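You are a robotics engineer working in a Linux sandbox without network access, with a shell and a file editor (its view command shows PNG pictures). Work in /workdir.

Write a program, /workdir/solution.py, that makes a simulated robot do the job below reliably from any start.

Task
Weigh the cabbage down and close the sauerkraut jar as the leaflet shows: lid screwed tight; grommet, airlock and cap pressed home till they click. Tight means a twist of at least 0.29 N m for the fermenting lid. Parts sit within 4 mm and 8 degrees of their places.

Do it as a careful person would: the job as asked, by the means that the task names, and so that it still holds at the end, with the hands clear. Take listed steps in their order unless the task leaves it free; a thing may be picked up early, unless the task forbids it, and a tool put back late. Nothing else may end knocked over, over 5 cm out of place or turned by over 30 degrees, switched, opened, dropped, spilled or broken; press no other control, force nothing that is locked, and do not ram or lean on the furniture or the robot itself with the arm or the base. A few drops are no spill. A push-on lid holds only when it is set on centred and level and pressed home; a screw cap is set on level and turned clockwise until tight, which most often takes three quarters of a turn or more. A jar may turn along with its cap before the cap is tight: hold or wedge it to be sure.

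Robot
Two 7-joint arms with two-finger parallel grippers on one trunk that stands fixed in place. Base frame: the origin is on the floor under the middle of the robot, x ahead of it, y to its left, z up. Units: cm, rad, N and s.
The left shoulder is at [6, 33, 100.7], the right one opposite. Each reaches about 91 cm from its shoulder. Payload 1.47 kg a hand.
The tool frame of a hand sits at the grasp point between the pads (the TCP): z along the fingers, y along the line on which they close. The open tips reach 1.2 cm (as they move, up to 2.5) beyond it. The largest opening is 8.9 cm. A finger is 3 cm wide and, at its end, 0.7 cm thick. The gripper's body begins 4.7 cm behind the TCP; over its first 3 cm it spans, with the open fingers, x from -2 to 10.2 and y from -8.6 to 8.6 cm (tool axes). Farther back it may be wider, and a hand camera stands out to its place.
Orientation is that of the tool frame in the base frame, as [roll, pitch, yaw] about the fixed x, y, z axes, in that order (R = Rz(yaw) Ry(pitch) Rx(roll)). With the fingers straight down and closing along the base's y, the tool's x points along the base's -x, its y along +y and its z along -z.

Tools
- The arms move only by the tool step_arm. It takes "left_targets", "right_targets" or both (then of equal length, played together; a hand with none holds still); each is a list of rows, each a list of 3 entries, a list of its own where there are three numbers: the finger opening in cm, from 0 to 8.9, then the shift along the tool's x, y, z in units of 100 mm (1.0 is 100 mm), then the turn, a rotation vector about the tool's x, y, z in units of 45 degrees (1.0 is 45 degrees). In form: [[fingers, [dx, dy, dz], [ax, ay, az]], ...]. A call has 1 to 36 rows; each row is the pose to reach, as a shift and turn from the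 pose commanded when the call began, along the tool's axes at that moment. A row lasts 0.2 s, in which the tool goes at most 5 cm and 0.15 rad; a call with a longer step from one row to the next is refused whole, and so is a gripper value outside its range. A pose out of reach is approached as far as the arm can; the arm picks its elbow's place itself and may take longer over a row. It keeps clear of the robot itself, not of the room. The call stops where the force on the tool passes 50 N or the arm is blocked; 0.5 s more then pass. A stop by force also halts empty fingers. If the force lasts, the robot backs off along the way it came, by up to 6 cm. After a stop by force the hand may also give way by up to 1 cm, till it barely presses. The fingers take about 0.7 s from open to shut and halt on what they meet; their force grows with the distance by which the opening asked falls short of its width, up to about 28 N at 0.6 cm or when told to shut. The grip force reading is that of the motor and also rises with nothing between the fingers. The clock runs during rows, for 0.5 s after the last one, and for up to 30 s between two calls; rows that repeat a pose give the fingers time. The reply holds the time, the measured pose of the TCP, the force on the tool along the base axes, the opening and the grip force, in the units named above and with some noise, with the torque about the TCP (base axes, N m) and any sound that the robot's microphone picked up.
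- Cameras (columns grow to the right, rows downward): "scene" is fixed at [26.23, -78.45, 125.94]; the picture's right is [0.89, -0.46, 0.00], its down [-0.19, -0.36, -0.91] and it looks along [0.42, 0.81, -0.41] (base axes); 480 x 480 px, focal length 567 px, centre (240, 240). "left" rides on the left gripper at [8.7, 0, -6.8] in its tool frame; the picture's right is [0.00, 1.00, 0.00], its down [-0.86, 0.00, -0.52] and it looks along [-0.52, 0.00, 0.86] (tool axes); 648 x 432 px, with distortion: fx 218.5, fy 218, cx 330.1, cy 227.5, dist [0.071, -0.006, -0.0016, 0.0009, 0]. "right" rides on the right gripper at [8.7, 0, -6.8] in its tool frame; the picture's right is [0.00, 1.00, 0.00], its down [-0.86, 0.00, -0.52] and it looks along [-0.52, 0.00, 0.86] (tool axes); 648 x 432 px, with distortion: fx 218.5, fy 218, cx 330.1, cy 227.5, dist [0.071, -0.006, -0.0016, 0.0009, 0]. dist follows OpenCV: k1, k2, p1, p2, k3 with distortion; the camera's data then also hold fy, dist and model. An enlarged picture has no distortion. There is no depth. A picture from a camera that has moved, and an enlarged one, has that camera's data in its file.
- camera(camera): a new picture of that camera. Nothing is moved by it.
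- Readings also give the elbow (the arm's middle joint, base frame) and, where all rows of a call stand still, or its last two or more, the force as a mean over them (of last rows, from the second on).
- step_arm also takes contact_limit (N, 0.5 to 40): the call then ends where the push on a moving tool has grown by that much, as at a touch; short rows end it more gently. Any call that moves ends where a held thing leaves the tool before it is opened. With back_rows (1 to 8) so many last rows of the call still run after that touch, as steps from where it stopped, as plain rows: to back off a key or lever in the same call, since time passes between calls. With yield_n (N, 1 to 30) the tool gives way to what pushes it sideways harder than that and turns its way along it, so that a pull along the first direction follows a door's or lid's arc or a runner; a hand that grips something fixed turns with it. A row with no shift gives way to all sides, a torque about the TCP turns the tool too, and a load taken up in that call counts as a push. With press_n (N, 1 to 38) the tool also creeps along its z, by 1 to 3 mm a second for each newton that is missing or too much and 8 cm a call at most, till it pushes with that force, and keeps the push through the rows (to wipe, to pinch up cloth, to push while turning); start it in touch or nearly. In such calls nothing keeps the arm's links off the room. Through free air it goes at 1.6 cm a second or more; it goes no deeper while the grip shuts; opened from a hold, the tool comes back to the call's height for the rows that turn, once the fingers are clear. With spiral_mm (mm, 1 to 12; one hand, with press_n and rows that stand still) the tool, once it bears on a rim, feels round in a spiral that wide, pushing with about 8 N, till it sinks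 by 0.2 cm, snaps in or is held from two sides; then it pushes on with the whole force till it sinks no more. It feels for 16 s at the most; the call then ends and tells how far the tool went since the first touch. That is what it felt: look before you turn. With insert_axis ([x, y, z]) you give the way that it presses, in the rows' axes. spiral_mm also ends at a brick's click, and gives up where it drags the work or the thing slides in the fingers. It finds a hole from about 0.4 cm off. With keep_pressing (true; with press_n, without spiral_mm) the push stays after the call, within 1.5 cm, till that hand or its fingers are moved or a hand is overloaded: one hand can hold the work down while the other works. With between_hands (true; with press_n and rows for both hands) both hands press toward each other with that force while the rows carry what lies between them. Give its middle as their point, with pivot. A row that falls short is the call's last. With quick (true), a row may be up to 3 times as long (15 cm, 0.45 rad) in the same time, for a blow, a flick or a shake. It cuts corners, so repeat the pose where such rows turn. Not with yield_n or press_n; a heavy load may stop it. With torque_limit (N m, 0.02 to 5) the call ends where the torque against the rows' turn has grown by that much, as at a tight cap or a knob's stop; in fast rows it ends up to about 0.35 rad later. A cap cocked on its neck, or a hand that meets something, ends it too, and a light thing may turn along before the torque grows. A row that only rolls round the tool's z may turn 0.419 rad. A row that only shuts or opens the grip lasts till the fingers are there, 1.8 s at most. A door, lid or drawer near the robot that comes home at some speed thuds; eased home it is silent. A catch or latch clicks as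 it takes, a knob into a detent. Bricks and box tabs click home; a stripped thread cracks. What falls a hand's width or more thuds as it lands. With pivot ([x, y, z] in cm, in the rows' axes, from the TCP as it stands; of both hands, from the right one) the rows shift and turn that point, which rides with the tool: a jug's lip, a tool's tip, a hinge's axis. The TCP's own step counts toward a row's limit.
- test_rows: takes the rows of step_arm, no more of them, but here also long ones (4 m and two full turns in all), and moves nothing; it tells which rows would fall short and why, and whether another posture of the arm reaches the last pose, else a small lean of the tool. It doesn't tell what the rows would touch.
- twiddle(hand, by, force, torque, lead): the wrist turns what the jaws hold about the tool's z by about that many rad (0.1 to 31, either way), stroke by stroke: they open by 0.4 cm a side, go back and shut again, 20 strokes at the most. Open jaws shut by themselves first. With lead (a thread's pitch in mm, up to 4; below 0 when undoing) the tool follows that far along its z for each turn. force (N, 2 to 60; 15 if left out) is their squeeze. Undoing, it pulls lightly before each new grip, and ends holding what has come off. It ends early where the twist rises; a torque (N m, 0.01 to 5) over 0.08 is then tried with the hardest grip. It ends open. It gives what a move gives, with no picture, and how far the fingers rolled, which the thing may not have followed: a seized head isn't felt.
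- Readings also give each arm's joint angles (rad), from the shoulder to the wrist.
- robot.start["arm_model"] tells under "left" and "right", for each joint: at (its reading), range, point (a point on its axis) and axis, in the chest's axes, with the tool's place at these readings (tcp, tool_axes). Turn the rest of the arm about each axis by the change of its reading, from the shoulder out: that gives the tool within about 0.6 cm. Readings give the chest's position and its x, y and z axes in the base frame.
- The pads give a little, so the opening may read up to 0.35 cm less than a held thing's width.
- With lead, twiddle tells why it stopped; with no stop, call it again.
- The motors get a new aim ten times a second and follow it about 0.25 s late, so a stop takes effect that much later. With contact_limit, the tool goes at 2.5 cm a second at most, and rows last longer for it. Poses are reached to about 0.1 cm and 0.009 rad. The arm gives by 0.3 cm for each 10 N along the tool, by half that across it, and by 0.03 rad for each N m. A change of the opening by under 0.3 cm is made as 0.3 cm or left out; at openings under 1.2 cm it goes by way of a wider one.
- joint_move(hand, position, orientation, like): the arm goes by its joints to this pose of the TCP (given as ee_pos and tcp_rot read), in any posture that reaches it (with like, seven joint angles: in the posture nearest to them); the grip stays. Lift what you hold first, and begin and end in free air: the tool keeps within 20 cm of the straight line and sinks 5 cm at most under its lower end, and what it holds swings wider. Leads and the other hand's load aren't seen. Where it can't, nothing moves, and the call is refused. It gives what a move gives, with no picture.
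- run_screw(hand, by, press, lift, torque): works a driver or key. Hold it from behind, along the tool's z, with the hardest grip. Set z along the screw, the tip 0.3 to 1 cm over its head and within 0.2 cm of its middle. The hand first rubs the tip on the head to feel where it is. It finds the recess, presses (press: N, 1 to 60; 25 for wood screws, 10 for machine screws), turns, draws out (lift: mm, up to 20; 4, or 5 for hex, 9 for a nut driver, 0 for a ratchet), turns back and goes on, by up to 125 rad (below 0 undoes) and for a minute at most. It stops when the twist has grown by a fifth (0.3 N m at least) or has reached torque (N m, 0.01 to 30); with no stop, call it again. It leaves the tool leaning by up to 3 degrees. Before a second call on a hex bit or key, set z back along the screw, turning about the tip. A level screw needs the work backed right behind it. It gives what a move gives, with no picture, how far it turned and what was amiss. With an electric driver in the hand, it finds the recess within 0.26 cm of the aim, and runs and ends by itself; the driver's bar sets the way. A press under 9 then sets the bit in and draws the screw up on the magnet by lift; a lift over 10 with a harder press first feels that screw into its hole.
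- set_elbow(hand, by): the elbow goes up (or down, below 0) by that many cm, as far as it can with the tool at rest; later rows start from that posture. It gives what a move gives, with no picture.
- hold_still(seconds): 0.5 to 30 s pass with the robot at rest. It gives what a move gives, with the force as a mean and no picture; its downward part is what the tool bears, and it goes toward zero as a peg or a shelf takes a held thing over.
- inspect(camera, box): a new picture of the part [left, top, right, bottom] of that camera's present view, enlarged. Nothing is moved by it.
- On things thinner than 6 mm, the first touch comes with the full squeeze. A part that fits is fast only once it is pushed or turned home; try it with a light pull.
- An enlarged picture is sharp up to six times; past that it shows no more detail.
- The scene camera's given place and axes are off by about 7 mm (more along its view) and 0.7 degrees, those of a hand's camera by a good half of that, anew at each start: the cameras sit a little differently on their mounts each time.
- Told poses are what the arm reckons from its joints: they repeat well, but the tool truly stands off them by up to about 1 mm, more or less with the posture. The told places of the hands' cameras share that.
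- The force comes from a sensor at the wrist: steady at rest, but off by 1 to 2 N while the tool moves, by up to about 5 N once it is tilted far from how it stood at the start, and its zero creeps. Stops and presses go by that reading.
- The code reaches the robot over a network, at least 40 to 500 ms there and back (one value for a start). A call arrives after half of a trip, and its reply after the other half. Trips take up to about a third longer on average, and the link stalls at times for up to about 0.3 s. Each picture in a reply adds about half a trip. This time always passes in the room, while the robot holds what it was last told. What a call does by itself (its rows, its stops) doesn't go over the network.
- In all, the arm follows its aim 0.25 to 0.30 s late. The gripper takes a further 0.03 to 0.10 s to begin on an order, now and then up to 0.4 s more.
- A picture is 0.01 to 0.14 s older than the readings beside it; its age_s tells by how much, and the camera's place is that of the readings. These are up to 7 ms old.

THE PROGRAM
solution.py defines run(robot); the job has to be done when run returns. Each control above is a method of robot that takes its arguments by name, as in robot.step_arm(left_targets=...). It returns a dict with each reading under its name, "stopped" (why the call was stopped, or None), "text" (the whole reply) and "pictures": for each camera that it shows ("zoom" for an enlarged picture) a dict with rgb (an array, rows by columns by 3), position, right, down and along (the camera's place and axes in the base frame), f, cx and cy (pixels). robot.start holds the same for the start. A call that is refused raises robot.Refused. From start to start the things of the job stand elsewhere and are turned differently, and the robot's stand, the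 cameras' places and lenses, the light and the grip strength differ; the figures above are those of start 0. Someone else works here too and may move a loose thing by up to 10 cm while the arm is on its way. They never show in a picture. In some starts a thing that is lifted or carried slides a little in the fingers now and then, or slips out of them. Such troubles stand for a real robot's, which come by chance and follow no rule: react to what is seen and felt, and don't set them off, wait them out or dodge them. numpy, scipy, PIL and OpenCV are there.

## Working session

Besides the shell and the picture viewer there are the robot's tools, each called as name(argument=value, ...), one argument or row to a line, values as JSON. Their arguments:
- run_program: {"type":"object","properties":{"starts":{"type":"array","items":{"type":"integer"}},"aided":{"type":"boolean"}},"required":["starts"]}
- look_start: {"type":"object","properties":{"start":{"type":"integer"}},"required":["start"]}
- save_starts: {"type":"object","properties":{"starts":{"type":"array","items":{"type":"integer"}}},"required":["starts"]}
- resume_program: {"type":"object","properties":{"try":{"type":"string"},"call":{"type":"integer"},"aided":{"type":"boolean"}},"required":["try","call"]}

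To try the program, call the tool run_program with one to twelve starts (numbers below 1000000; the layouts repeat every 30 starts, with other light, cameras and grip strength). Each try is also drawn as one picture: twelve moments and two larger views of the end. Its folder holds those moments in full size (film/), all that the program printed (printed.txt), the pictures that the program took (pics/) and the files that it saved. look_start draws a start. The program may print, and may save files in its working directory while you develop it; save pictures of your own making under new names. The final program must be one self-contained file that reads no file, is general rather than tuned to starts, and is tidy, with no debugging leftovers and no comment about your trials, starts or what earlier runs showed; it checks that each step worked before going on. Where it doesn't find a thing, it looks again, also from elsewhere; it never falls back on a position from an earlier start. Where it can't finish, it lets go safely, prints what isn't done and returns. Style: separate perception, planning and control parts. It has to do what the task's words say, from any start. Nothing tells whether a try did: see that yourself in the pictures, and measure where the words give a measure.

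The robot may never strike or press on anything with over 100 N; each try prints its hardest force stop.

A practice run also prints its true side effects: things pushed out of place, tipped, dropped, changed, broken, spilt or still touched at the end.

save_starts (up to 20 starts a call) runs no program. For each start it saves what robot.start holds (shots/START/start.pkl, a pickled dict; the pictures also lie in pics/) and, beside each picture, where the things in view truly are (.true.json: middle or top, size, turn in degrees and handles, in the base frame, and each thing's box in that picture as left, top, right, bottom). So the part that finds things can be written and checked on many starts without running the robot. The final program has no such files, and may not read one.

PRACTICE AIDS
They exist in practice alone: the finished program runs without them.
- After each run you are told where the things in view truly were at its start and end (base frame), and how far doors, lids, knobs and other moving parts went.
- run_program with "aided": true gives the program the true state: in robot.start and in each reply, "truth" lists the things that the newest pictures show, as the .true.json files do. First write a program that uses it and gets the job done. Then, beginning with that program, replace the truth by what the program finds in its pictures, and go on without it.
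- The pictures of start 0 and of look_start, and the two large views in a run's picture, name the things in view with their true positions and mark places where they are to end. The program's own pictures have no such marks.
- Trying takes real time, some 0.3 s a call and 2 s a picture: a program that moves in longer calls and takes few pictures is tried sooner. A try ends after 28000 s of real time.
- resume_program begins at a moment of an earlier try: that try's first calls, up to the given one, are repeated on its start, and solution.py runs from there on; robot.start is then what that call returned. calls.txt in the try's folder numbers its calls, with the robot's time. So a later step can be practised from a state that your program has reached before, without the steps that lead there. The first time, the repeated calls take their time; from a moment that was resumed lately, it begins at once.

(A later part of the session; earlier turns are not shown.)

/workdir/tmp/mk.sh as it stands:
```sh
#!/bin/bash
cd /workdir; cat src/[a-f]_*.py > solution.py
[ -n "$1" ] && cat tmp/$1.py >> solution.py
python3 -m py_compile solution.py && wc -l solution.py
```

```bash
cd /workdir; sed -n 361,700p src/f_job.py
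```

```text
    def check_hold(self, arm, view):
        """Measure how the part sits in the fingers, in case it has slid."""
        thing, tool = arm.load.thing, arm.pose
        pose, support = locate_held(view, thing, tool @ arm.held, heading_of(tool))
        if support > 0.45:
            arm.held = tool.inverse() @ pose

    def put_down(self, arm, goal, heading):
        """Stand the held part on the board."""
        item, clear = arm.load, 1.0
        self.travel(arm, self.tool_to_put(arm, goal, heading).shifted(UP * (clear + 1)), rest=1)
        self.check_hold(arm, self.eyes[arm].close_up(ball_round(item.thing, arm.pose @ arm.held)))
        arm.move(self.tool_to_put(arm, goal, heading).shifted(UP * clear), step=0.5, rest=1)
        arm.steer(arm.held.place, goal.place + UP * clear, tolerance=0.06)
        arm.lower(clear + 0.6, step=0.25)
        self.release(arm, item.thing.grip.opening)
        item.pose = upright([*item.pose.place[:2], goal.place[2]], item.pose.yaw)

    def release(self, arm, opening):
        item = arm.load
        item.pose = arm.pose @ arm.held
        arm.let_go(opening)
        arm.shift(UP * (item.thing.height - item.thing.grip.height + 1.0), step=1.0)

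    def stand_up(self, arm, item):
        """Tip a fallen part back onto its foot, or at least lay it so that this can be done next."""
        thing, tubes = item.thing, self.tubes(without=item)
        spots = free_spots(self.board, thing.extent, tubes)[:10]
        stands = [self.find_rack(item)] if thing is CUP else spots
        plan = plan_tipping(arm.reach, thing, item.pose, tubes, self.ground_under(item), stands, spots)
        if not plan:
            raise Stuck(f"the {thing.name} has fallen where the hand cannot take it")
        way = plan.grasp.up
        self.travel(arm, plan.grasp.shifted(-APPROACH * way), plan.grip.opening, rest=1)
        arm.steer(np.zeros(3), plan.grasp.place - APPROACH * way, tolerance=0.08)
        if arm.lower(APPROACH, step=0.4, limit=4.0, way=way) > 0.3:
            arm.shift(-APPROACH * way)
            raise Setback(f"the fingers met something on their way to the {thing.name}")
        arm.take(item, plan.grip, plan.grip.opening)
        arm.held = plan.grasp.inverse() @ item.pose
        arm.shift(UP * 3.0, step=1.0)
        self.travel(arm, plan.put.shifted(UP * 3.0), rest=1)
        self.set_down(arm, plan.put)
        item.pose = upright(plan.spot)
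        arm.let_go(plan.grip.opening)
        arm.shift(-APPROACH * plan.put.up, step=0.7)

    @staticmethod
    def set_down(arm, tool):
        """Lower the tool to the pose; where the held part catches on a hole's edge, feel round for the hole."""
        for offset in [np.zeros(3), *arc(0.3, 6)[0]]:
            arm.move(tool.shifted(offset + UP * 2.6), step=0.7, rest=1)
            arm.steer(np.zeros(3), tool.place + offset + UP * 2.6, tolerance=0.06)
            if arm.lower(2.8, step=0.2) < 1.0:
                return
        raise Setback(f"the {arm.load.thing.name} could not be set down")

    def find_rack(self, item):
        """The place of the part's foot once it stands in its hole again."""
        if item not in self.racks:
            raise Stuck(f"there is no stand for the {item.thing.name}")
        hole = upright([*self.racks[item][:2], self.floor + RACK_HEIGHT])
        self.hover_over(self.right, hole.place, 15)
        pose, support = locate(self.eyes[self.right].close_up((hole.place, 3.0)), RACK_HOLE, hole, 1.5, loose_z=0.05)
        self.racks[item] = np.array([*(pose if support > ENOUGH_OUTLINE else hole).place[:2], self.floor + IN_RACK[item.thing]])
        return self.racks[item]

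    def ground_under(self, item):
        return min(self.floor, lowest_point(item.thing, item.pose) + 0.1)

    def fetch(self, item, seat):
        """Take the part in a grip with which it can be put at its seat. Gives the heading to put it with."""
        arm, shunned = self.right, []
        for _ in range(TRIES):
            try:
                self.find(item)
                if item.fallen:
                    self.stand_up(arm, item)
                    continue
                transfer = self.plan_fetch(item, seat, shunned)
                if not transfer:
                    raise Stuck(f"the {item.thing.name} cannot be reached")
                shunned.append(heading_of(transfer.grasp))
                self.pick_up(arm, item, transfer)
                if transfer.goal is seat:
                    return transfer.heading
                self.put_down(arm, transfer.goal, transfer.heading)
                shunned.clear()
            except Setback as setback:
                print(f"Trying again: {setback}.")
                self.recover(arm)
        raise Stuck(f"the {item.thing.name} could not be picked up")

    def plan_fetch(self, item, seat, shunned=()):
        return plan_fetch(self.right.reach, item.thing, item.pose, seat, self.tubes(without=item), self.board, shunned)

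    def recover(self, arm):
        """After a setback: draw the hand straight up, and put what it still holds back where it was taken."""
        item = arm.load
        if item and not arm.pinches(arm.grip):
            lost = arm.pose @ arm.held
            arm.load = arm.held = None
            item.pose, item.fallen = upright(lost.place, lost.yaw), True
            if not self.at_jar(item):
                item.pose.place[2] = self.floor
        arm.shift(UP * 4, step=1.0)
        if arm.load:
            try:
                self.travel(arm, arm.taken_at.shifted(UP * 3.0), rest=1)
                self.set_down(arm, arm.taken_at)
            except Setback:
                if not arm.pinches(arm.grip):
                    return self.recover(arm)
                arm.lower(arm.pose.place[2] - self.floor)
            item.pose = arm.pose @ arm.held
            arm.let_go(arm.grip.width + 0.8)
            arm.shift(UP * 4, step=1.0)

    # ---- Fitting the parts ----

    def seat_of(self, item):
        """The part that this one is lined up with, this one's seat, and the height of the rim that it passes."""
        thing, jar = item.thing, self.jar.pose
        base = next(other for other in [self.jar] + self.items if other.thing is SEATS[thing][0])
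        seat = upright([*base.pose.place[:2], jar.place[2] + SEATS[thing][1]])
        if thing is WEIGHT:
            other, = (weight for weight in self.weights if weight is not item)
            facing = other.pose.yaw + np.pi if other.fitted else item.pose.yaw
            yaw = min((jar.yaw + side * np.pi / 2 for side in (1, -1)), key=lambda a: abs(wrap(a - facing)))
            seat = upright(seat.place + PEG_FROM_AXIS * direction(yaw), yaw)
        return base, seat, base.pose.place[2] + base.thing.height

    def line_up(self, item, heading):
        """See base and held part in one picture, then bring the part just over the rim."""
        arm, eye = self.right, self.eyes[self.right]
        base, seat, rim = self.seat_of(item)
        tool = self.tool_to_put(arm, seat, heading).shifted(UP * (rim + 1.8 - seat.place[2]))
        camera = (tool @ eye.told @ eye.error).place
        self.travel(arm, tool.shifted((base.pose.place - camera) * [1, 1, 0]), rest=3)
        view = eye.close_up(ball_round(item.thing, arm.pose @ arm.held),
                            (base.pose.place + UP * base.thing.height, base.thing.radius + 0.8))
        self.check_hold(arm, view)
        base.pose = locate_again(view.behind(arm.load_points(arm.pose)), base.thing, base.pose)
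        _, seat, rim = self.seat_of(item)
        over = upright([*seat.place[:2], rim + 0.35], seat.yaw)
        if item.thing is WEIGHT:
            over = over.shifted(STEM_CLEARANCE * direction(seat.yaw))
        tool = self.tool_to_put(arm, over, heading)
        arm.move(tool.shifted(UP * 1.2), tool, step=1.0, rest=2)
        arm.steer(arm.held.place, over.place)
        return seat, rim

    def set_in(self, item, heading):
        """Lower the held part to its seat, or as near as the fingers can follow it."""
        arm, thing = self.right, item.thing
        for count in range(6):
            seat, rim = self.line_up(item, heading)
            if count > 1:
                arm.steer(arm.held.place, (arm.pose @ arm.held).place + 0.08 * direction(count * np.pi / 2))
            tubes, opening = self.tubes(without=item), round(thing.grip.width + 0.1, 1)
            depths = np.arange(0, (arm.pose @ arm.held).place[2] - seat.place[2] + 0.6, 0.05)
            cramped = [d for d in depths if room(arm.pose.shifted(-UP * d), opening, tubes) < -0.02]
            stops_short = bool(cramped) and thing in (WEIGHT, BELL)
            left = arm.lower(cramped[0] - 0.1 if stops_short else depths[-1])
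            if left < 0.05 and not stops_short:
                raise Setback(f"there is nothing under the {thing.name}")
            if thing in (GROMMET, CUP) and (arm.pose @ arm.held).place[2] > seat.place[2] + 0.3:
                arm.ease_in(6)
            foot = (arm.pose @ arm.held).place[2]
            if left < 0.15 or foot < (rim - 0.05 if thing is RING else seat.place[2] + min(0.7, (rim - seat.place[2]) / 2)):
                return
            print(f"The {thing.name} has caught on the rim; lining it up again.")
            arm.shift(UP * (rim + 1.5 - foot), step=0.7)
        raise Setback(f"the {thing.name} does not go in")

    def misfit(self, item):
        """Look how far the part is from its seat: 0 is just there, and 1 is barely good enough."""
        thing, seat, view = item.thing, self.seat_of(item)[1], self.look_at_jar()
        pose, support = locate(view, thing, seat, 0.8, loose_z=0.4)
        self.balance_beside_jar(view)
        if support < (0.73 if thing is WEIGHT else 0.5) or view.likeness(thing.colour, pose.carry(thing.spots)[None]).mean() < 0.33:
            return np.inf
        high = pose.place[2] - seat.place[2] - (0.0 if thing is RING else 0.15)
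        askew = 0.0 if thing.round else abs(wrap(pose.yaw - seat.yaw))
        miss = max(apart(pose.place, seat.place) / 0.35, high / 0.4, -high / 1.2, askew / (6.5 * DEG))
        item.pose = upright([*pose.place[:2], seat.place[2]], pose.yaw) if abs(high) < 0.3 or miss < 1 else pose
        return miss

    def sits_well(self, item, count):
        """Exacting at first; content with good enough once a new try promises little."""
        miss = self.misfit(item)
        return miss < min(1, 0.7 + 0.15 * count) or (miss < 1 and not self.plan_fetch(item, self.seat_of(item)[1]))

    def press_on_top(self, item, joints):
        """Press with the fingertips until that many joints have clicked home. Tells whether they have."""
        arm = self.right
        for _ in range(3):
            if self.link.latched >= joints:
                break
            opening = 2.7 if item.thing is CUP else 0.8
            top = item.pose.place + UP * item.thing.height
            outward = arm.reach.outward(top)
            tool = grip_pose(Grip(opening, opening, opening, 0.0), top + 0.1 * direction(outward), outward, LEAN, 1)
            self.travel(arm, tool.shifted(UP * 0.8), opening, rest=2)
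            arm.steer(np.zeros(3), tool.place + UP * 0.8)
            arm.lower(1.3)
            arm.press_home()
            arm.move(tool.shifted(UP * 2), step=0.7)
        return self.link.latched >= joints

    def deliver(self, item, joints):
        """Fetch the part, set it in, and press it while fewer than that many joints have clicked home."""
        arm, thing = self.right, item.thing
        if not item.pose:
            self.find(item)
        self.set_in(item, self.fetch(item, self.seat_of(item)[1]))
        if self.link.latched < joints and thing is not CAP:
            arm.press_home()
        self.release(arm, thing.grip.width + (0.35 if thing is WEIGHT else 0.8))

    def attempt(self, step, *arguments):
        """Run a step and give its result; after a setback, get the hand free and give None."""
        try:
            return step(*arguments)
        except Setback as setback:
            print(f"Trying again: {setback}.")
            self.recover(self.right)
            return None

    def fit(self, item):
        """Bring a part to its seat and, if it is one that clicks, press it home."""
        joints = CLICKING.index(item.thing) + 1 if item.thing in CLICKING else 0
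        for count in range(TRIES):
            self.attempt(self.deliver, item, joints)
            if item.pose and self.at_jar(item):
                if self.attempt(self.sits_well, item, count) and self.attempt(self.press_on_top, item, joints):
                    item.fitted, item.fallen = True, False
                    return
                print(f"The {item.thing.name} does not sit right yet.")
        raise Stuck(f"the {item.thing.name} could not be fitted")

    def weigh_down(self):
        """The disc, then the weights, the farther one first; the second must not have pushed the first aside."""
        self.fit(self.disc)
        weights = sorted(self.weights, key=lambda item: -apart(item.pose.place, self.right.reach.shoulder) if item.pose else 0)
        for weight in weights:
            self.fit(weight)
        for weight in weights:
            if 1 < self.misfit(weight) < np.inf and self.plan_fetch(weight, self.seat_of(weight)[1]):
                weight.fitted = False
                self.fit(weight)

    def turn_lid(self):
        """Turn the lid clockwise, stroke by stroke, until it resists. Gives the twist that it has borne."""
        arm, lid, grip = self.right, self.lid, LID.grip
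        axis, lowest = lid.pose.place, self.seat_of(lid)[1].place[2] - LID_TRAVEL
        lean, headings = plan_strokes(arm.reach, grip, axis)
        first, sweep = headings[-1], headings[-1] - headings[0]
        self.travel(arm, grip_pose(grip, axis + 3 * UP, first, lean, 1), grip.opening)
        arm.move(grip_pose(grip, axis, first, lean, 1), step=0.5, contact_limit=5)
        firm_strokes, best = 0, 0.0
        for _ in range(30):
            helping = firm_strokes > 1      # the fingertips' friction on the lid's top adds to a weak grip
            if helping:
                arm.lower(0.9, step=0.1, limit=2.0)
            idle = arm.resting_twist(3 if firm_strokes else 1)
            arm.set_fingers(grip.order)
            if not arm.pinches(grip):
                arm.set_fingers(grip.opening)
                raise Setback("the fingers missed the lid's knob")
            arm.move(arm.bearing_down(arm.aim, 1.4 if helping else 0.3), step=0.5)
            sink = np.clip(axis[2] - lowest, 0, THREAD_PITCH * sweep / (2 * np.pi))
            stopped = firm_strokes or arm.wind(axis, -sweep, sink, rest=1, torque_limit=0.3)
            twist = arm.wring(axis, idle, AIMED_TWIST) if stopped or arm.twist - idle > 0.15 else 0.0
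            firm_strokes, best = (firm_strokes + 1, max(best, twist)) if twist > 0.1 else (0, 0.0)
            axis[2] -= sink * (first - heading_of(arm.pose)) / sweep
            arm.move(arm.pose, step=0.5)
            arm.set_fingers(grip.opening)
            if best >= AIMED_TWIST or firm_strokes > 5:
                break
            arm.move(grip_pose(grip, axis, heading_of(arm.aim), lean, 1), grip_pose(grip, axis, first, lean, 1))
        arm.shift(UP * 3, step=1.0)
        return best

    def tighten_lid(self):
        lid = self.lid
        for _ in range(3):
            twist = self.attempt(self.turn_lid) or 0.0
            lowest = self.seat_of(lid)[1].place[2] - LID_TRAVEL
            pose, support = locate(self.look_at_jar(), LID, lid.pose, 1.0, loose_z=0.4)
            if support > ENOUGH_OUTLINE:
                lid.pose = upright([*pose.place[:2], np.clip(pose.place[2], lowest, lowest + LID_TRAVEL)])
            if twist >= TIGHT_TWIST and lid.pose.place[2] < lowest + 0.35:
                lid.pose.place[2] = lowest
                print(f"The lid is tight; it bore {twist:.2f} N m.")
                return
        raise Stuck("the lid is not tight")

    def do(self):
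        self.get_bearings()
        self.weigh_down()
        self.fit(self.ring)
        self.fit(self.lid)
        self.tighten_lid()
        for item in (self.grommet, self.cup, self.bell, self.cap):
            self.fit(item)
        self.withdraw()
        if self.link.latched < len(CLICKING):
            raise Stuck("a joint of the airlock has come loose")

    def withdraw(self):
        """Set down what the hand holds, and take it clear of the work."""
        arm = self.right
        if arm.load:
            self.recover(arm)
        if self.board is not None:
            self.travel(arm, self.eyes[arm].tool_for(arm.reach.shoulder + LOOKOUTS[0], 0, 0.0), WIDE_OPEN)


def run(robot):
    job = Job(robot)
    troubles = (Stuck, Setback, robot.Refused)
    try:
        job.do()
        print("The jar is closed.")
    except troubles as trouble:
        missing = ", ".join(item.thing.name for item in job.items if not item.fitted)
        print(f"Not finished: {trouble}. Not fitted: {missing or 'nothing'}.")
        try:
            job.withdraw()
        except troubles as trouble:
            print(f"The hand could not be withdrawn: {trouble}.")
```

```bash
cd /workdir; cat tmp/x_slip.py; echo ------; cat tmp/dev.py; echo ------; cat tmp/an2.py; echo -----; cat tmp/an.py; echo -----; cat tmp/vw.py; echo ----; cat tmp/ed.py; ls runs | tail -20
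```

```text
# ---- practice only: drop drill ----
_S={'rng':None,'left':None,'done':set(),'item':None}
_play2=Arm.play
def _slip(self,poses,**o):
    if _S['rng'] is None:
        seed=int(abs(sum(self.link.start['right_ee_pos']))*1000)+_SEED; _S['rng']=np.random.default_rng(seed)
        _S['want']=_WANT(_S['rng']); print('   drill',[t.name for t in _S['want']])
    it=self.load
    if it is None or self.held is None or o or it.fallen or it.thing not in _S['want'] or it in _S['done']: return _play2(self,poses,**o)
    if _S['item'] is not it: _S['item']=it; _S['left']=int(_S['rng'].integers(3,_ROWS))
    k=_S['left']
    if k>=len(poses): _S['left']-=len(poses); return _play2(self,poses,**o)
    _S['done'].add(it); poses=list(poses[:k+2]); poses+=[poses[-1]]*(k+4-len(poses)); back=self.aim.inverse()
    rows=[[float(self.order if j<k else min(8.9,self.grip.width+1.0)),(back.carry(p.place)/10).tolist(),(turn_of(back.axes@p.axes)/(45*DEG)).tolist()] for j,p in enumerate(poses)]
    self.link.call('step_arm',right_targets=rows); self.aim=self.pose
    print(f'   [{_T["n"]}] DRILL drop {it.thing.name} at {(self.pose@self.held).place}')
    self.link.call('step_arm',right_targets=[[float(self.order),[0,0,0],[0,0,0]]]*4)
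    raise Setback(f"the {it.thing.name} slipped out of the fingers")
Arm.play=_slip
_SEED=0; _ROWS=32
def _WANT(r):
    return [t for t in (DISC,WEIGHT,RING,LID,GROMMET,CUP,BELL,CAP) if r.random()<(.25 if t is WEIGHT else .5)]
------

# ---------------- dev wrapper (not in the final program) ----------------
import sys as _sys, time as _time, pickle as _pickle
np.set_printoptions(precision=2,suppress=True,linewidth=170)
_T={'truth':None,'n':0,'t':0,'views':[]}
_NAMES={'jar':'sauerkraut jar','lid':'fermenting lid','grommet':'rubber grommet','cabbage':'sauerkraut jar'}
_LOG=open('log.txt','w'); _print=print
def print(*a):
    _print(*a,file=_LOG,flush=True)
    if not str(a[0]).startswith((' ','==','cpu')): _print(*a)
_call=Link.call
def _c(self,name,**kw):
    try: r=_call(self,name,**kw)
    except self.Refused as e: print('      REFUSED',name,str(e)[:300],self.readings['right_joint angles']); raise
    _T['n']+=1; _T['t']=r.get('time_s',_T['t'])
    if r.get('pictures'): _T['truth']=r.get('truth'); _T['pic']=_T['n']; _T['last']=list(r['pictures'].values())[0]
    ex=[l.split('; the comm')[0].replace('the force on the tool changed by as much as was asked','CONTACT') for l in r['text'].split('\n') if name in('step_arm','joint_move') and not l.startswith(('left_','right_','chest','time_s','right joints allow','left joints allow','stops so far'))]
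    if ex: print(f'      [{_T["n"]}]',ex,'z',r['right_ee_pos'][2])
    return r
Link.call=_c
def _true(thing,pose):
    c=[t for t in _T['truth'] or [] if t['name']==_NAMES.get(thing.name,thing.name)]
    if not c: return ''
    mid=pose.carry([.25 if thing is WEIGHT else 0,0,thing.height/2]); t=min(c,key=lambda t:np.linalg.norm(t['centre']-mid))
    return f"err {mid-t['centre']} Ttilt {t.get('tilt')}"+(f" Tyaw {t['yaw']}" if thing is WEIGHT else '')
_locate=locate
def locate(view,thing,guess,*a,**k):
    p,s=_locate(view,thing,guess,*a,**k); who=_sys._getframe(1).f_code.co_name
    if who=='<listcomp>': who=_sys._getframe(2).f_code.co_name
    if who not in('notice','locate_again'):
        print(f'   [{_T["n"]}] {who[:11]:11s} {thing.name[-7:]:7s} {p.place} s {s:.2f} d {p.place-guess.place} tilt {p.tilt/DEG:.1f}'+(f' yaw {p.yaw/DEG:.1f}' if not thing.round else ''),_true(thing,p))
    return p,s
_lh=locate_held
def locate_held(view,thing,guess,*a):
    p,s=_lh(view,thing,guess,*a)
    print(f'   [{_T["n"]}] HELD        {thing.name[-7:]:7s} {p.place} s {s:.2f} d {p.place-guess.place} tilt {p.tilt/DEG:.1f}'+(f' yaw {p.yaw/DEG:.1f}' if not thing.round else ''),_true(thing,p))
    return p,s
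_la=locate_again
def locate_again(view,thing,known):
    p=_la(view,thing,known); print(f'   [{_T["n"]}] measure_bas {thing.name[-7:]:7s} {p.place} s {0 if p is known else 1:.2f} d {p.place-known.place} tilt 0',_true(thing,p)); return p
_view=Eye._view
def _v(self,pic):
    v=_view(self,pic)
    _T['views'].append(dict(n=_T['n'],meta={k:x for k,x in pic.items() if k!='rgb'},cam=(v.camera.place,v.camera.axes),tool=(self.arm.pose.place,self.arm.pose.axes),width=self.arm.width,truth=_T['truth'],who=_sys._getframe(2).f_code.co_name,held=None if not self.arm.load else (self.arm.load.thing.name,self.arm.held.place,self.arm.held.axes)))
    return v
Eye._view=_v
def _wrap(cls,name,fmt):
    f=getattr(cls,name)
    def g(self,*a,**k):
        if name in('fit','find'): _T['target']=a[0].thing
        if name=='fit': print(f'== fit {a[0].thing.name} t {_T["t"]} call {_T["n"]}')
        r=f(self,*a,**k)
        if fmt and fmt(self,a,r): print(f'   [{_T["n"]}] {name}',fmt(self,a,r))
        return r
    setattr(cls,name,g)
_wrap(Job,'fit',None); _wrap(Job,'find',None)
_wrap(Job,'calibrate',lambda s,a,r:(s.eyes[a[0]].error.place,turn_of(s.eyes[a[0]].error.axes)/DEG,a[1].pose.place))
_wrap(Job,'read_label',lambda s,a,r:(s.jar.pose.place,s.jar.pose.yaw/DEG,len(s.board)))
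_wrap(Job,'pick_up',lambda s,a,r:f'h {heading_of(a[2].grasp)/DEG:.0f}->{a[2].heading/DEG:.0f} lean {180-a[2].grasp.tilt/DEG:.0f} goal {a[2].goal.place} merit {a[2].merit:.1f} w {a[0].width} f {a[0]._reading("gripper_force")} q {a[0]._reading("joint angles")[[2,4,5]]}')
_wrap(Arm,'lower',lambda s,a,r:f'left {r:.2f} foot {(s.pose@s.held).place if s.held else None}' if s.held or r>.1 else '')
_wrap(Arm,'ease_in',lambda s,a,r:f'foot {(s.pose@s.held).place if s.held else None}')
_wrap(Arm,'press_home',lambda s,a,r:f'latched {s.link.latched} foot {(s.pose@s.held).place if s.held else s.pose.place}')
_study=study
def study(views,thing,near):
    p,s=_study(views,thing,near)
    print(f'   [{_T["n"]}] STUDY {thing.name} mid {thing.middle(p)} tilt {p.tilt/DEG:.1f} az {bearing(p.up)/DEG:.0f} score {s:.2f} open {openness(views,thing,p) if thing in SHELLS else 0:.2f}',_true(thing,p)); return p,s
_pt=plan_tipping
def plan_tipping(reach,thing,pose,*a):
    t=_time.process_time(); r=_pt(reach,thing,pose,*a)
    ln=lambda T:'h %.0f lean %.0f'%(heading_of(T)/DEG,np.arctan2(T.up@direction(heading_of(T)),-T.up[2])/DEG)
    if r: e=r.put@r.grasp.inverse()@pose; print(f'   TIP {thing.name} {pose.tilt/DEG:.0f}->{e.tilt/DEG:.0f} w {r.grip.width} {ln(r.grasp)} -> {ln(r.put)} spot {r.spot} drop {lowest_point(thing,e)-r.spot[2]:.2f} merit {r.merit:.1f} cpu {_time.process_time()-t:.1f}')
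    return r
_wrap(Arm,'take',lambda s,a,r:f'w {s.width} f {s._reading("gripper_force")} q {s._reading("joint angles")}' if a[0].fallen else '')
_solve=solve_mount
def solve_mount(S,*a):
    r=_solve(S,*a); print('   mount miss %.3f'%r[2],len(S),a,r[1]); return r
_wrap(Job,'unwind',lambda s,a,r:str(a[0]._reading('joint angles')))
_unw=Job.unwind
def _u(self,arm): print('   UNWIND from',arm._reading('joint angles')); return _unw(self,arm)
Job.unwind=_u
_play=Arm.play
def _p(self,poses,**o):
    r=_play(self,poses,**o); f=_sys._getframe(1)
    while f.f_code.co_name not in('press_home','turn_lid','run') and f.f_back: f=f.f_back
    if f.f_code.co_name=='press_home': print('        push',self.force,'z',self.pose.place[2],'lag %.2f'%(self.pose.place[2]-min(p.place[2] for p in poses)))
    if f.f_code.co_name=='turn_lid' and self.order==LID.grip.order and len(poses)>3 or f.f_code.co_name=='turn_lid' and self.twist>.1: print(f'        h {heading_of(self.pose)/DEG:.0f} z {self.pose.place[2]} Tz {self.twist} F {self._reading("wrist_force")} w {self.width}')
    return r
Arm.play=_p
def _pp(p): return None if p is None else (p.place.copy(),p.axes.copy())
def _save(job,tag):
    its=job.items+[job.jar]
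    _pickle.dump(dict(items=[(_pp(i.pose),None,{k:v for k,v in vars(i).items() if k not in('thing','pose','home')}) for i in its],board=job.board,racks={its.index(k):v for k,v in job.racks.items()},
        eyes=[(_pp(e.told),_pp(e.error),{k:v for k,v in e.lens.items()}) for e in job.eyes.values()],arms=[(_pp(a.aim),a.order,a.reach.__dict__) for a in (job.right,job.left)],tag=tag,latched=job.link.latched),open(f'ck_{_T["n"]}_{tag.replace(" ","_")}.pkl','wb'))
def _load(job):
    d=_T['resume']; its=job.items+[job.jar]
    for i,(p,h,v) in zip(its,d['items']): i.pose=p and Pose(*p); vars(i).update(v)
    job.link.latched=d['latched']; job.board=d['board']; job.racks={its[k]:v for k,v in d['racks'].items()}
    for e,(t,er,l) in zip(job.eyes.values(),d['eyes']): e.told,e.error,e.lens=Pose(*t),Pose(*er),l
    for a,(aim,o,r) in zip((job.right,job.left),d['arms']): a.aim,a.order=Pose(*aim),o; a.reach.__dict__.update(r)
_gb,_fit,_tl=Job.get_bearings,Job.fit,Job.tighten_lid
Job.get_bearings=lambda s:_load(s) if 'resume' in _T else _gb(s)
def _f(s,item):
    if item.fitted: return
    _save(s,item.thing.name); _fit(s,item)
def _t(s):
    if 'resume' in _T and _T['resume']['tag'] in('grommet','airlock cup','float bell','dust cap'): return
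    _save(s,'tighten'); _tl(s)
Job.fit,Job.tighten_lid=_f,_t
_run=run
def run(robot):
    t=_time.process_time()
    if robot.start['time_s']>0:
        _T['resume']=_pickle.load(open('/workdir/tmp/resume.pkl','rb'))
        robot.start['pictures']={s:e[2] for s,e in zip(('right','left'),_T['resume']['eyes'])}
    try: _run(robot)
    finally:
        _pickle.dump(_T['views'],open('views.pkl','wb')); print('cpu %.0f s'%(_time.process_time()-t))
------
"""what followed each drop"""
import sys,glob,re
for d in sorted(glob.glob(f'/workdir/runs/{sys.argv[1]}*')):
    L=open(d+'/log.txt').read().split('\n'); out=[]; on=False
    for l in L:
        if 'DRILL' in l or 'left the tool' in l: on=True; out.append('\n  '+re.sub(r' +',' ',l).strip()[:70]+':')
        elif l.startswith('== fit'): on=False
        elif l.startswith(('Not fin','The hand could','Traceback')): out.append('\n  !! '+l[:l.find('Not fitted')])
        elif on:
            if 'STUDY' in l: out.append(' S(%s sc%s T%s)'%(re.search(r'mid (\[.*?\] tilt \S+)',l)[1].replace('  ',' '),re.search(r'score (\S+)',l)[1],(re.search(r'Ttilt (\S+)',l) or [0,'?'])[1]))
            elif ' TIP ' in l: out.append(' TIP'+re.search(r' (\d+->\d+)',l)[1])
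            elif 'pick_up h' in l: out.append(' pick')
            elif l.startswith('Trying') and 'slipped' not in l: out.append(' {'+l[14:44]+'}')
            elif l.startswith('The') and 'lid is tight' not in l and 'closed' not in l: out.append(' {'+('caught' if 'caught' in l else 'nosit')+'}')
            elif 'UNWIND' in l: out.append(' U')
            elif 'REFUSED' in l or 'leant' in l: out.append(' REF/LEANT')
    print('##',d.split('/')[-1],''.join(out))
-----
"""anomalies in the dev logs of a run"""
import sys,glob,re,numpy as np
for d in sorted(glob.glob(f'/workdir/runs/{sys.argv[1]}*')):
    print('#####',d.split('/')[-1]); L=open(d+'/log.txt').read().split('\n'); tz=[]; last=''; snaps=[]
    for i,l in enumerate(L):
        show=False
        m=re.search(r'\] (\S+) +.*? s (\d\.\d+) d \[(.*?)\].*?(?:err \[(.*?)\] Ttilt (\S+))?(?: Tyaw (\S+))?\s*$',l)
        if m:
            who=m[1]; s=float(m[2]); dd=np.array(m[3].split(),float); e=np.array(m[4].split(),float) if m[4] else np.zeros(3)
            if who=='sight': show=s<.7
            else:
                show=s<(.4 if who=='measure_bas' else .62) or np.abs(e[:2]).max()>.2 or abs(e[2])>(.4 if who=='measure' else .28) or (m[5] not in(None,'0','1')) or (who in('HELD','misfit') and np.abs(dd).max()>.25)
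                if m[6]:
                    y=float(re.search(r' yaw (\S+)',l)[1]); 
                    if abs((y-float(m[6])+180)%360-180)>2.5: show=True
                    if who=='misfit' and abs(abs(y)-90)>2.5: show=True
        elif 'Tz' in l: tz.append(re.search(r'Tz (\S+)',l)[1])
        elif 'push [' in l: pass
        elif 'heard: snap' in l: snaps.append(re.sub(r'push \[ *\S+ +\S+ +(\S+?) *\] z \S+',r'\1N',L[i+1].strip())+(' BLK' if 'blocked' in l else '')+(' !'+l if 'pop' in l else ''))
        elif l.startswith('      ['): show='CONTACT' not in l and 'torque grew' not in l
        elif l.startswith('   UNW'): show=True
        elif l.startswith(('   ','==','cpu')): show=False
        else: show=bool(l.strip())
        if l.startswith('== fit'): last=l
        if show: print(re.sub(r' +',' ',l)[:170])
    print('  Tz',' '.join(tz[-5:]),'| snaps',snaps)
-----
"""rebuild the program's views of a run; overlay outlines"""
import pickle,glob,sys,os
from PIL import Image
exec(''.join(open(f'/workdir/src/{f}.py').read() for f in ('a_base','b_parts','c_percep','d_plan')))
np.set_printoptions(precision=2,suppress=True,linewidth=170)
TH={t.name:t for t in (JAR,DISC,WEIGHT,RING,LID,GROMMET,CUP,BELL,CAP)}
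NAMES={'jar':'sauerkraut jar','lid':'fermenting lid','grommet':'rubber grommet'}
class _A: pass
def views(run):
    d=glob.glob(f'/workdir/runs/{run}*')[0] if not os.path.isdir(f'/workdir/runs/{run}') else f'/workdir/runs/{run}'
    V=pickle.load(open(d+'/views.pkl','rb')); P=[p for p in sorted(glob.glob(d+'/pics/*.png'),key=lambda p:int(os.path.basename(p).split('_')[0])) if not os.path.basename(p).startswith('000')]
    P=P[len(P)-len(V):]
    assert len(P)==len(V),(len(P),len(V))
    for v,p in zip(V,P): v['file']=p
    return {v['n']:v for v in V}
def view(v):
    e=Eye.__new__(Eye); e.arm=_A(); e.arm.pose=Pose(*v['tool']); e.arm.width=v['width']
    pic=dict(v['meta'],rgb=np.array(Image.open(v['file']).convert('RGB')))
    cam=Pose(*v['cam']); e.error=Pose(np.zeros(3)); e.told=e.arm.pose.inverse()@cam
    pic.update(position=cam.place,right=cam.axes[:,0],down=cam.axes[:,1],along=cam.axes[:,2])
    return e._view(pic)
def truth(v,thing,near=None):
    c=[t for t in v['truth'] or [] if t['name']==NAMES.get(thing.name,thing.name)]
    if not c: return None
    near=v['tool'][0] if near is None else near
    t=min(c,key=lambda t:np.linalg.norm(np.array(t['centre'])-near))
    R=turn(UP*t['yaw']*DEG)
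    return Pose(np.array(t['centre'])-R@[.25 if thing is WEIGHT else 0,0,thing.height/2],R)
def draw(w,thing,poses,crop=None,size=420):
    img=np.clip(w.rgb-12,0,255).astype(np.uint8)
    px=w.project(poses[0].carry(np.concatenate([arc(thing.radius+(crop or 1.0),16)[0]+UP*z for z in (0,thing.height)])))
    c=(px.min(0)+px.max(0))/2; h=np.ptp(px,axis=0).max()/2; k=size/(2*h)
    M=np.array([[k,0,-(c[0]-h)*k],[0,k,-(c[1]-h)*k]]); M2=M.copy(); M2[:,2]+=0.5*k-0.5
    img=cv2.warpAffine(img,M2,(size,size),flags=cv2.INTER_CUBIC)
    for pose,col in zip(poses,[(0,255,0),(255,0,0),(0,255,255)]):
        for wall in thing.walls:
            pts=wall.outline(pose.place[None],pose.axes,w.camera.place)[0]; hid=w.hides(pts[0])
            for p,hd in zip(w.project(pts[0]),hid):
                q=(M@[*p,1]-0.5)*16; cv2.circle(img,(int(q[0]),int(q[1])),10 if hd else 20,(255,255,0) if hd else col,-1,cv2.LINE_AA,4)
    return img
def sheet(imgs,out,cols=3):
    imgs=list(imgs)
    while len(imgs)%cols: imgs.append(np.zeros_like(imgs[0]))
    Image.fromarray(np.vstack([np.hstack(imgs[k:k+cols]) for k in range(0,len(imgs),cols)])).save(out)
----
def sub(f,a,b):
    s=open(f).read(); assert s.count(a)==1,(f,a,s.count(a)); open(f,'w').write(s.replace(a,b))
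def between(f,a,b,new):
    s=open(f).read(); assert s.count(a)==1,(a,s.count(a)); i=s.index(a); j=s.index(b,i) if b else len(s); open(f,'w').write(s[:i]+new+s[j:])
A,P,C,PL,E,J,D=['/workdir/src/'+n+'.py' for n in ('a_base','b_parts','c_percep','d_plan','e_control','f_job')]+['/workdir/tmp/dev.py']
047_start32
047_start33
047_start34
047_start35
047_start36
047_start37
047_start38
047_start39
047_start40
047_start41
048_start42
048_start43
048_start44
048_start45
048_start46
048_start47
048_start48
048_start49
049_start49
050_start49
```

```bash
cd /workdir; cp -r src tmp/src_ctx6; tmp/mk.sh dev; cat tmp/x_slip.py >> solution.py; python3 -m py_compile solution.py; python3 tmp/an2.py 048
```

```text
2083 solution.py
## 048_start42 
  [39] DRILL drop press disc at [81.5 -9.06 89.15]:
  [71] ['stopped in row 21 (right hand): the held thing left the tool'] : S([62.22 11.44 76.65] tilt 1.0 sc0.95 T0) pick
  [308] ['stopped in row 5 (right hand): the held thing left the tool'] : S([ 67.31 -29.58 75.61] tilt 1.2 sc0.82 T0) pick
## 048_start43 
  [36] DRILL drop press disc at [62.45 3.57 77.94]: S([62.47 3.63 76.85] tilt 1.3 sc0.89 T0) pick
  [162] DRILL drop lid at [ 74.19 -12.43 89.35]: S([ 72.13 -14.  76.68] tilt 0.4 sc0.97 T0) pick
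  [266] DRILL drop grommet at [81.42 -8.86 90.61]:
  [295] DRILL drop airlock cup at [ 77.5 -10.39 92.52]: {nosit} S([ 63.24 -17.36 76.8 ] tilt 89.3 sc0.95 T90) TIP89->0 U S([ 74.04 -30.71 79.02] tilt 0.2 sc0.74 T0) pick
  [373] DRILL drop float bell at [ 59.9 -28.93 77.98]: S([ 60.04 -28.72 76.5 ] tilt 0.5 sc0.93 T0) pick
## 048_start44 
  [37] DRILL drop press disc at [71.49 -1.86 87.46]: S([69.58 0.74 76.74] tilt 1.7 sc0.90 T0) pick
  [144] DRILL drop sealing ring at [ 71.83 -11.26 88.97]: S([68.77 -9.25 75.39] tilt 0.6 sc0.92 T0) pick
  [269] DRILL drop grommet at [81.56 -9.05 89.9 ]:
  [292] DRILL drop airlock cup at [ 76.96 -16.13 89.5 ]: S([ 69.19 -16.62 76.67] tilt 90.8 sc0.93 T90) TIP91->0 U S([ 73.97 -30.91 78.92] tilt 0.4 sc0.81 T0) pick
## 048_start45 
  !! Not finished: the hand camera could not be calibrated. 
## 048_start46 
  [59] DRILL drop half weight at [77.11 -1.54 89.06]: S([76.27 1.16 76.45] tilt 0.8 sc0.88 T0) {the half weight is no longer b}
  !! Not finished: the half weight cannot be reached. 
## 048_start47 
  [35] DRILL drop press disc at [ 78.2 -10.92 89.6 ]:
  [231] DRILL drop grommet at [81.56 -9.05 90.04]:
## 048_start48 
  [149] DRILL drop lid at [ 78.15 -10.23 89.66]: {nosit} S([ 53.27 -11.02 76.17] tilt 9.1 sc0.79 T9) pick {caught}
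  [276] DRILL drop grommet at [ 77.5 -11.67 91.46]: {nosit} S([ 76.96 -15.21 76.01] tilt 2.1 sc0.92 T0)
  !! Not finished: the grommet cannot be reached. 
## 048_start49 
  [126] DRILL drop sealing ring at [81.51 -8.99 88.65]: {nosit} {the sealing ring is no longer } {the sealing ring is no longer } {the sealing ring is no longer } pick {caught} {caught} {caught} {caught} {caught} {caught} {the sealing ring does not go i} {nosit} pick
  [266] DRILL drop lid at [81.51 -9.01 88.65]:
  [406] DRILL drop float bell at [ 74. -14.89 93.76]: S([ 75.79 -16.81 76.18] tilt 89.1 sc0.91 T89) TIP89->0 TIP89->89 S([ 64.13 -20.2  76.16] tilt 89.3 sc0.87 T89) TIP89->0 U REF/LEANT REF/LEANT U REF/LEANT REF/LEANT {the hand did not get where it } U U S([ 64.15 -20.21 76.18] tilt 89.3 sc0.96 T89) TIP89->0 U REF/LEANT REF/LEANT U REF/LEANT REF/LEANT {the hand did not get where it } U REF/LEANT REF/LEANT U {the float bell is no longer be} S([ 70.03 -11.32 76.2 ] tilt 89.7 sc0.85 T89) TIP90->0 TIP90->90 S([ 64.16 -20.19 76.17] tilt 88.7 sc0.86 T89) TIP89->0 U REF/LEANT REF/LEANT U REF/LEANT REF/LEANT {the hand did not get where it } U REF/LEANT REF/LEANT U REF/LEANT REF/LEANT U S([61.24 -1.08 76.17] tilt 89.4 sc0.93 T90) TIP89->0 U S([ 64.1 -20.04 76.46] tilt 0.4 sc0.93 T0) pick
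```

run_program(
  starts=[45,46,47,48,49],
  aided=true,
)

```text
start 45: the program ran to its end; ended at 236 s after 108 calls; force stops 0; side effects: none; picture: runs/051_start45/film.png
truly, at the start (base frame, cm): press disc middle [62.5, 3.5, 76.7], turned -90.0 degrees; half weight middle [62.5, 12.4, 76.5], turned -90.0 degrees; half weight middle [73.0, 12.4, 76.5], turned -90.0 degrees; sealing ring middle [62.5, -7.6, 75.4], turned -90.0 degrees; float bell middle [60.0, -29.0, 76.5], turned -90.0 degrees; fermenting lid middle [62.5, -19.8, 76.6], turned -90.0 degrees; rubber grommet middle [74.0, -25.0, 77.4], turned -90.0 degrees; airlock cup middle [74.0, -30.8, 78.9], turned -90.0 degrees; dust cap middle [66.5, -31.2, 75.6], turned -90.0 degrees
truly, at the end (base frame, cm): press disc middle [81.5, -8.8, 85.3], turned -91.0 degrees; half weight middle [62.5, 12.4, 76.5], turned -90.0 degrees; half weight middle [80.6, -10.8, 85.4], turned 165.0 degrees; sealing ring middle [62.5, -7.6, 75.4], turned -90.0 degrees; float bell middle [60.0, -29.0, 76.5], turned -90.0 degrees; fermenting lid middle [62.5, -19.8, 76.6], turned -90.0 degrees; rubber grommet middle [74.0, -25.0, 77.4], turned -90.0 degrees; airlock cup middle [74.0, -30.8, 78.9], turned -90.0 degrees; dust cap middle [66.5, -31.2, 75.6], turned -90.0 degrees; slate slab middle [73.5, -9.0, 75.7], turned -90.0 degrees; sauerkraut jar middle [81.5, -9.0, 81.3], turned -90.0 degrees
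Trying again: the half weight slipped out of the fingers.
The half weight does not sit right yet.
Not finished: the half weight has fallen where the hand cannot take it. Not fitted: half weight, half weight, sealing ring, lid, grommet, airlock cup, float bell, dust cap.

start 46: the program ran to its end; ended at 782 s after 439 calls; force stops 0; side effects: none; picture: runs/051_start46/film.png
truly, at the start (base frame, cm): press disc middle [62.5, 3.5, 76.7], turned -90.0 degrees; half weight middle [62.5, 12.4, 76.5], turned -90.0 degrees; half weight middle [73.0, 12.4, 76.5], turned -90.0 degrees; sealing ring middle [62.5, -7.6, 75.4], turned -90.0 degrees; float bell middle [60.0, -29.0, 76.5], turned -90.0 degrees; fermenting lid middle [62.5, -19.8, 76.6], turned -90.0 degrees; rubber grommet middle [74.0, -25.0, 77.4], turned -90.0 degrees; airlock cup middle [74.0, -30.8, 78.9], turned -90.0 degrees; dust cap middle [66.5, -31.2, 75.6], turned -90.0 degrees
truly, at the end (base frame, cm): press disc middle [81.5, -9.0, 85.3], turned -94.0 degrees; half weight middle [81.8, -6.9, 85.4], turned 84.0 degrees; half weight middle [81.4, -11.0, 85.4], turned -95.0 degrees; sealing ring middle [81.5, -9.0, 87.3], turned -87.0 degrees; float bell middle [81.4, -9.2, 93.1], turned -90.0 degrees; fermenting lid middle [81.5, -9.0, 88.0], turned 177.0 degrees; rubber grommet middle [81.5, -9.0, 89.7], turned -65.0 degrees; airlock cup middle [81.5, -9.0, 92.2], turned -85.0 degrees; dust cap middle [81.5, -9.0, 95.5], turned -90.0 degrees; slate slab middle [73.5, -9.0, 75.7], turned -90.0 degrees; sauerkraut jar middle [81.5, -9.0, 81.3], turned -94.0 degrees
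Trying again: the half weight slipped out of the fingers.
The half weight does not sit right yet.
Trying again: the half weight slipped out of the fingers.
Trying again: the sealing ring slipped out of the fingers.
Trying again: the lid slipped out of the fingers.
The lid is tight; it bore 0.42 N m.
Trying again: the airlock cup slipped out of the fingers.
The airlock cup does not sit right yet.
The jar is closed.

start 47: the program ran to its end; ended at 948 s after 441 calls; force stops 0; side effects: none; picture: runs/051_start47/film.png
truly, at the start (base frame, cm): press disc middle [62.5, 3.5, 76.7], turned -90.0 degrees; half weight middle [62.5, 12.4, 76.5], turned -90.0 degrees; half weight middle [73.0, 12.4, 76.5], turned -90.0 degrees; sealing ring middle [62.5, -7.6, 75.4], turned -90.0 degrees; float bell middle [60.0, -29.0, 76.5], turned -90.0 degrees; fermenting lid middle [62.5, -19.8, 76.6], turned -90.0 degrees; rubber grommet middle [74.0, -25.0, 77.4], turned -90.0 degrees; airlock cup middle [74.0, -30.8, 78.9], turned -90.0 degrees; dust cap middle [66.5, -31.2, 75.6], turned -90.0 degrees
truly, at the end (base frame, cm): press disc middle [81.5, -9.0, 85.3], turned -175.0 degrees; half weight middle [81.8, -6.9, 85.4], turned 87.0 degrees; half weight middle [81.4, -11.0, 85.4], turned -98.0 degrees; sealing ring middle [81.4, -9.1, 87.3], turned -93.0 degrees; float bell middle [81.5, -9.1, 93.1], turned -91.0 degrees; fermenting lid middle [81.5, -9.0, 88.0], turned 175.0 degrees; rubber grommet middle [81.5, -9.0, 89.6], turned -55.0 degrees; airlock cup middle [81.5, -9.0, 92.2], turned -90.0 degrees; dust cap middle [81.5, -9.0, 95.5], turned -90.0 degrees; slate slab middle [73.5, -9.0, 75.7], turned -90.0 degrees; sauerkraut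 jar middle [81.5, -9.0, 81.3], turned -94.0 degrees
Trying again: the press disc slipped out of the fingers.
The press disc does not sit right yet.
The lid is tight; it bore 0.48 N m.
Trying again: the grommet slipped out of the fingers.
The dust cap has caught on the rim; lining it up again.
The jar is closed.

start 48: the program ran to its end; ended at 578 s after 275 calls; force stops 0; side effects: none; picture: runs/051_start48/film.png
truly, at the start (base frame, cm): press disc middle [62.5, 3.5, 76.7], turned -90.0 degrees; half weight middle [62.5, 12.4, 76.5], turned -90.0 degrees; half weight middle [73.0, 12.4, 76.5], turned -90.0 degrees; sealing ring middle [62.5, -7.6, 75.4], turned -90.0 degrees; float bell middle [60.0, -29.0, 76.5], turned -90.0 degrees; fermenting lid middle [62.5, -19.8, 76.6], turned -90.0 degrees; rubber grommet middle [74.0, -25.0, 77.4], turned -90.0 degrees; airlock cup middle [74.0, -30.8, 78.9], turned -90.0 degrees; dust cap middle [66.5, -31.2, 75.6], turned -90.0 degrees
truly, at the end (base frame, cm): press disc middle [81.6, -9.1, 85.3], turned -94.0 degrees; half weight middle [81.7, -7.0, 85.4], turned 87.0 degrees; half weight middle [81.5, -11.3, 85.4], turned -93.0 degrees; sealing ring middle [81.5, -9.0, 87.3], turned -93.0 degrees; float bell middle [60.0, -29.0, 76.5], turned -90.0 degrees; fermenting lid middle [81.5, -9.0, 88.0], turned -167.0 degrees; rubber grommet middle [79.6, -16.6, 76.1], turned -179.0 degrees; airlock cup middle [74.0, -30.8, 78.9], turned -90.0 degrees; dust cap middle [66.5, -31.2, 75.6], turned -90.0 degrees; slate slab middle [73.5, -9.0, 75.7], turned -90.0 degrees; sauerkraut jar middle [81.5, -9.0, 81.3], turned -94.0 degrees
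Trying again: the half weight is no longer between the fingers.
Trying again: the lid slipped out of the fingers.
The lid does not sit right yet.
The lid is tight; it bore 0.43 N m.
Trying again: the grommet slipped out of the fingers.
The grommet does not sit right yet.
Not finished: the grommet has fallen where the hand cannot take it. Not fitted: grommet, airlock cup, float bell, dust cap.

start 49: the program ran to its end; ended at 298 s after 149 calls; force stops 0; side effects: none; picture: runs/051_start49/film.png
truly, at the start (base frame, cm): press disc middle [62.5, 3.5, 76.7], turned -90.0 degrees; half weight middle [62.5, 12.4, 76.5], turned -90.0 degrees; half weight middle [73.0, 12.4, 76.5], turned -90.0 degrees; sealing ring middle [62.5, -7.6, 75.4], turned -90.0 degrees; float bell middle [60.0, -29.0, 76.5], turned -90.0 degrees; fermenting lid middle [62.5, -19.8, 76.6], turned -90.0 degrees; rubber grommet middle [74.0, -25.0, 77.4], turned -90.0 degrees; airlock cup middle [74.0, -30.8, 78.9], turned -90.0 degrees; dust cap middle [66.5, -31.2, 75.6], turned -90.0 degrees
truly, at the end (base frame, cm): press disc middle [81.5, -9.0, 85.3], turned -90.0 degrees; half weight middle [81.5, -6.9, 85.4], turned 92.0 degrees; half weight middle [81.4, -11.0, 85.4], turned -91.0 degrees; sealing ring middle [81.1, -9.3, 87.9], turned -88.0 degrees; float bell middle [60.0, -29.0, 76.5], turned -90.0 degrees; fermenting lid middle [62.5, -19.8, 76.6], turned -90.0 degrees; rubber grommet middle [74.0, -25.0, 77.4], turned -90.0 degrees; airlock cup middle [74.0, -30.8, 78.9], turned -90.0 degrees; dust cap middle [66.5, -31.2, 75.6], turned -90.0 degrees; slate slab middle [73.5, -9.0, 75.7], turned -90.0 degrees; sauerkraut jar middle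 [81.5, -9.0, 81.3], turned -90.0 degrees
Trying again: the sealing ring slipped out of the fingers.
The sealing ring does not sit right yet.
Not finished: the sealing ring is nowhere to be seen. Not fitted: sealing ring, lid, grommet, airlock cup, float bell, dust cap.
```

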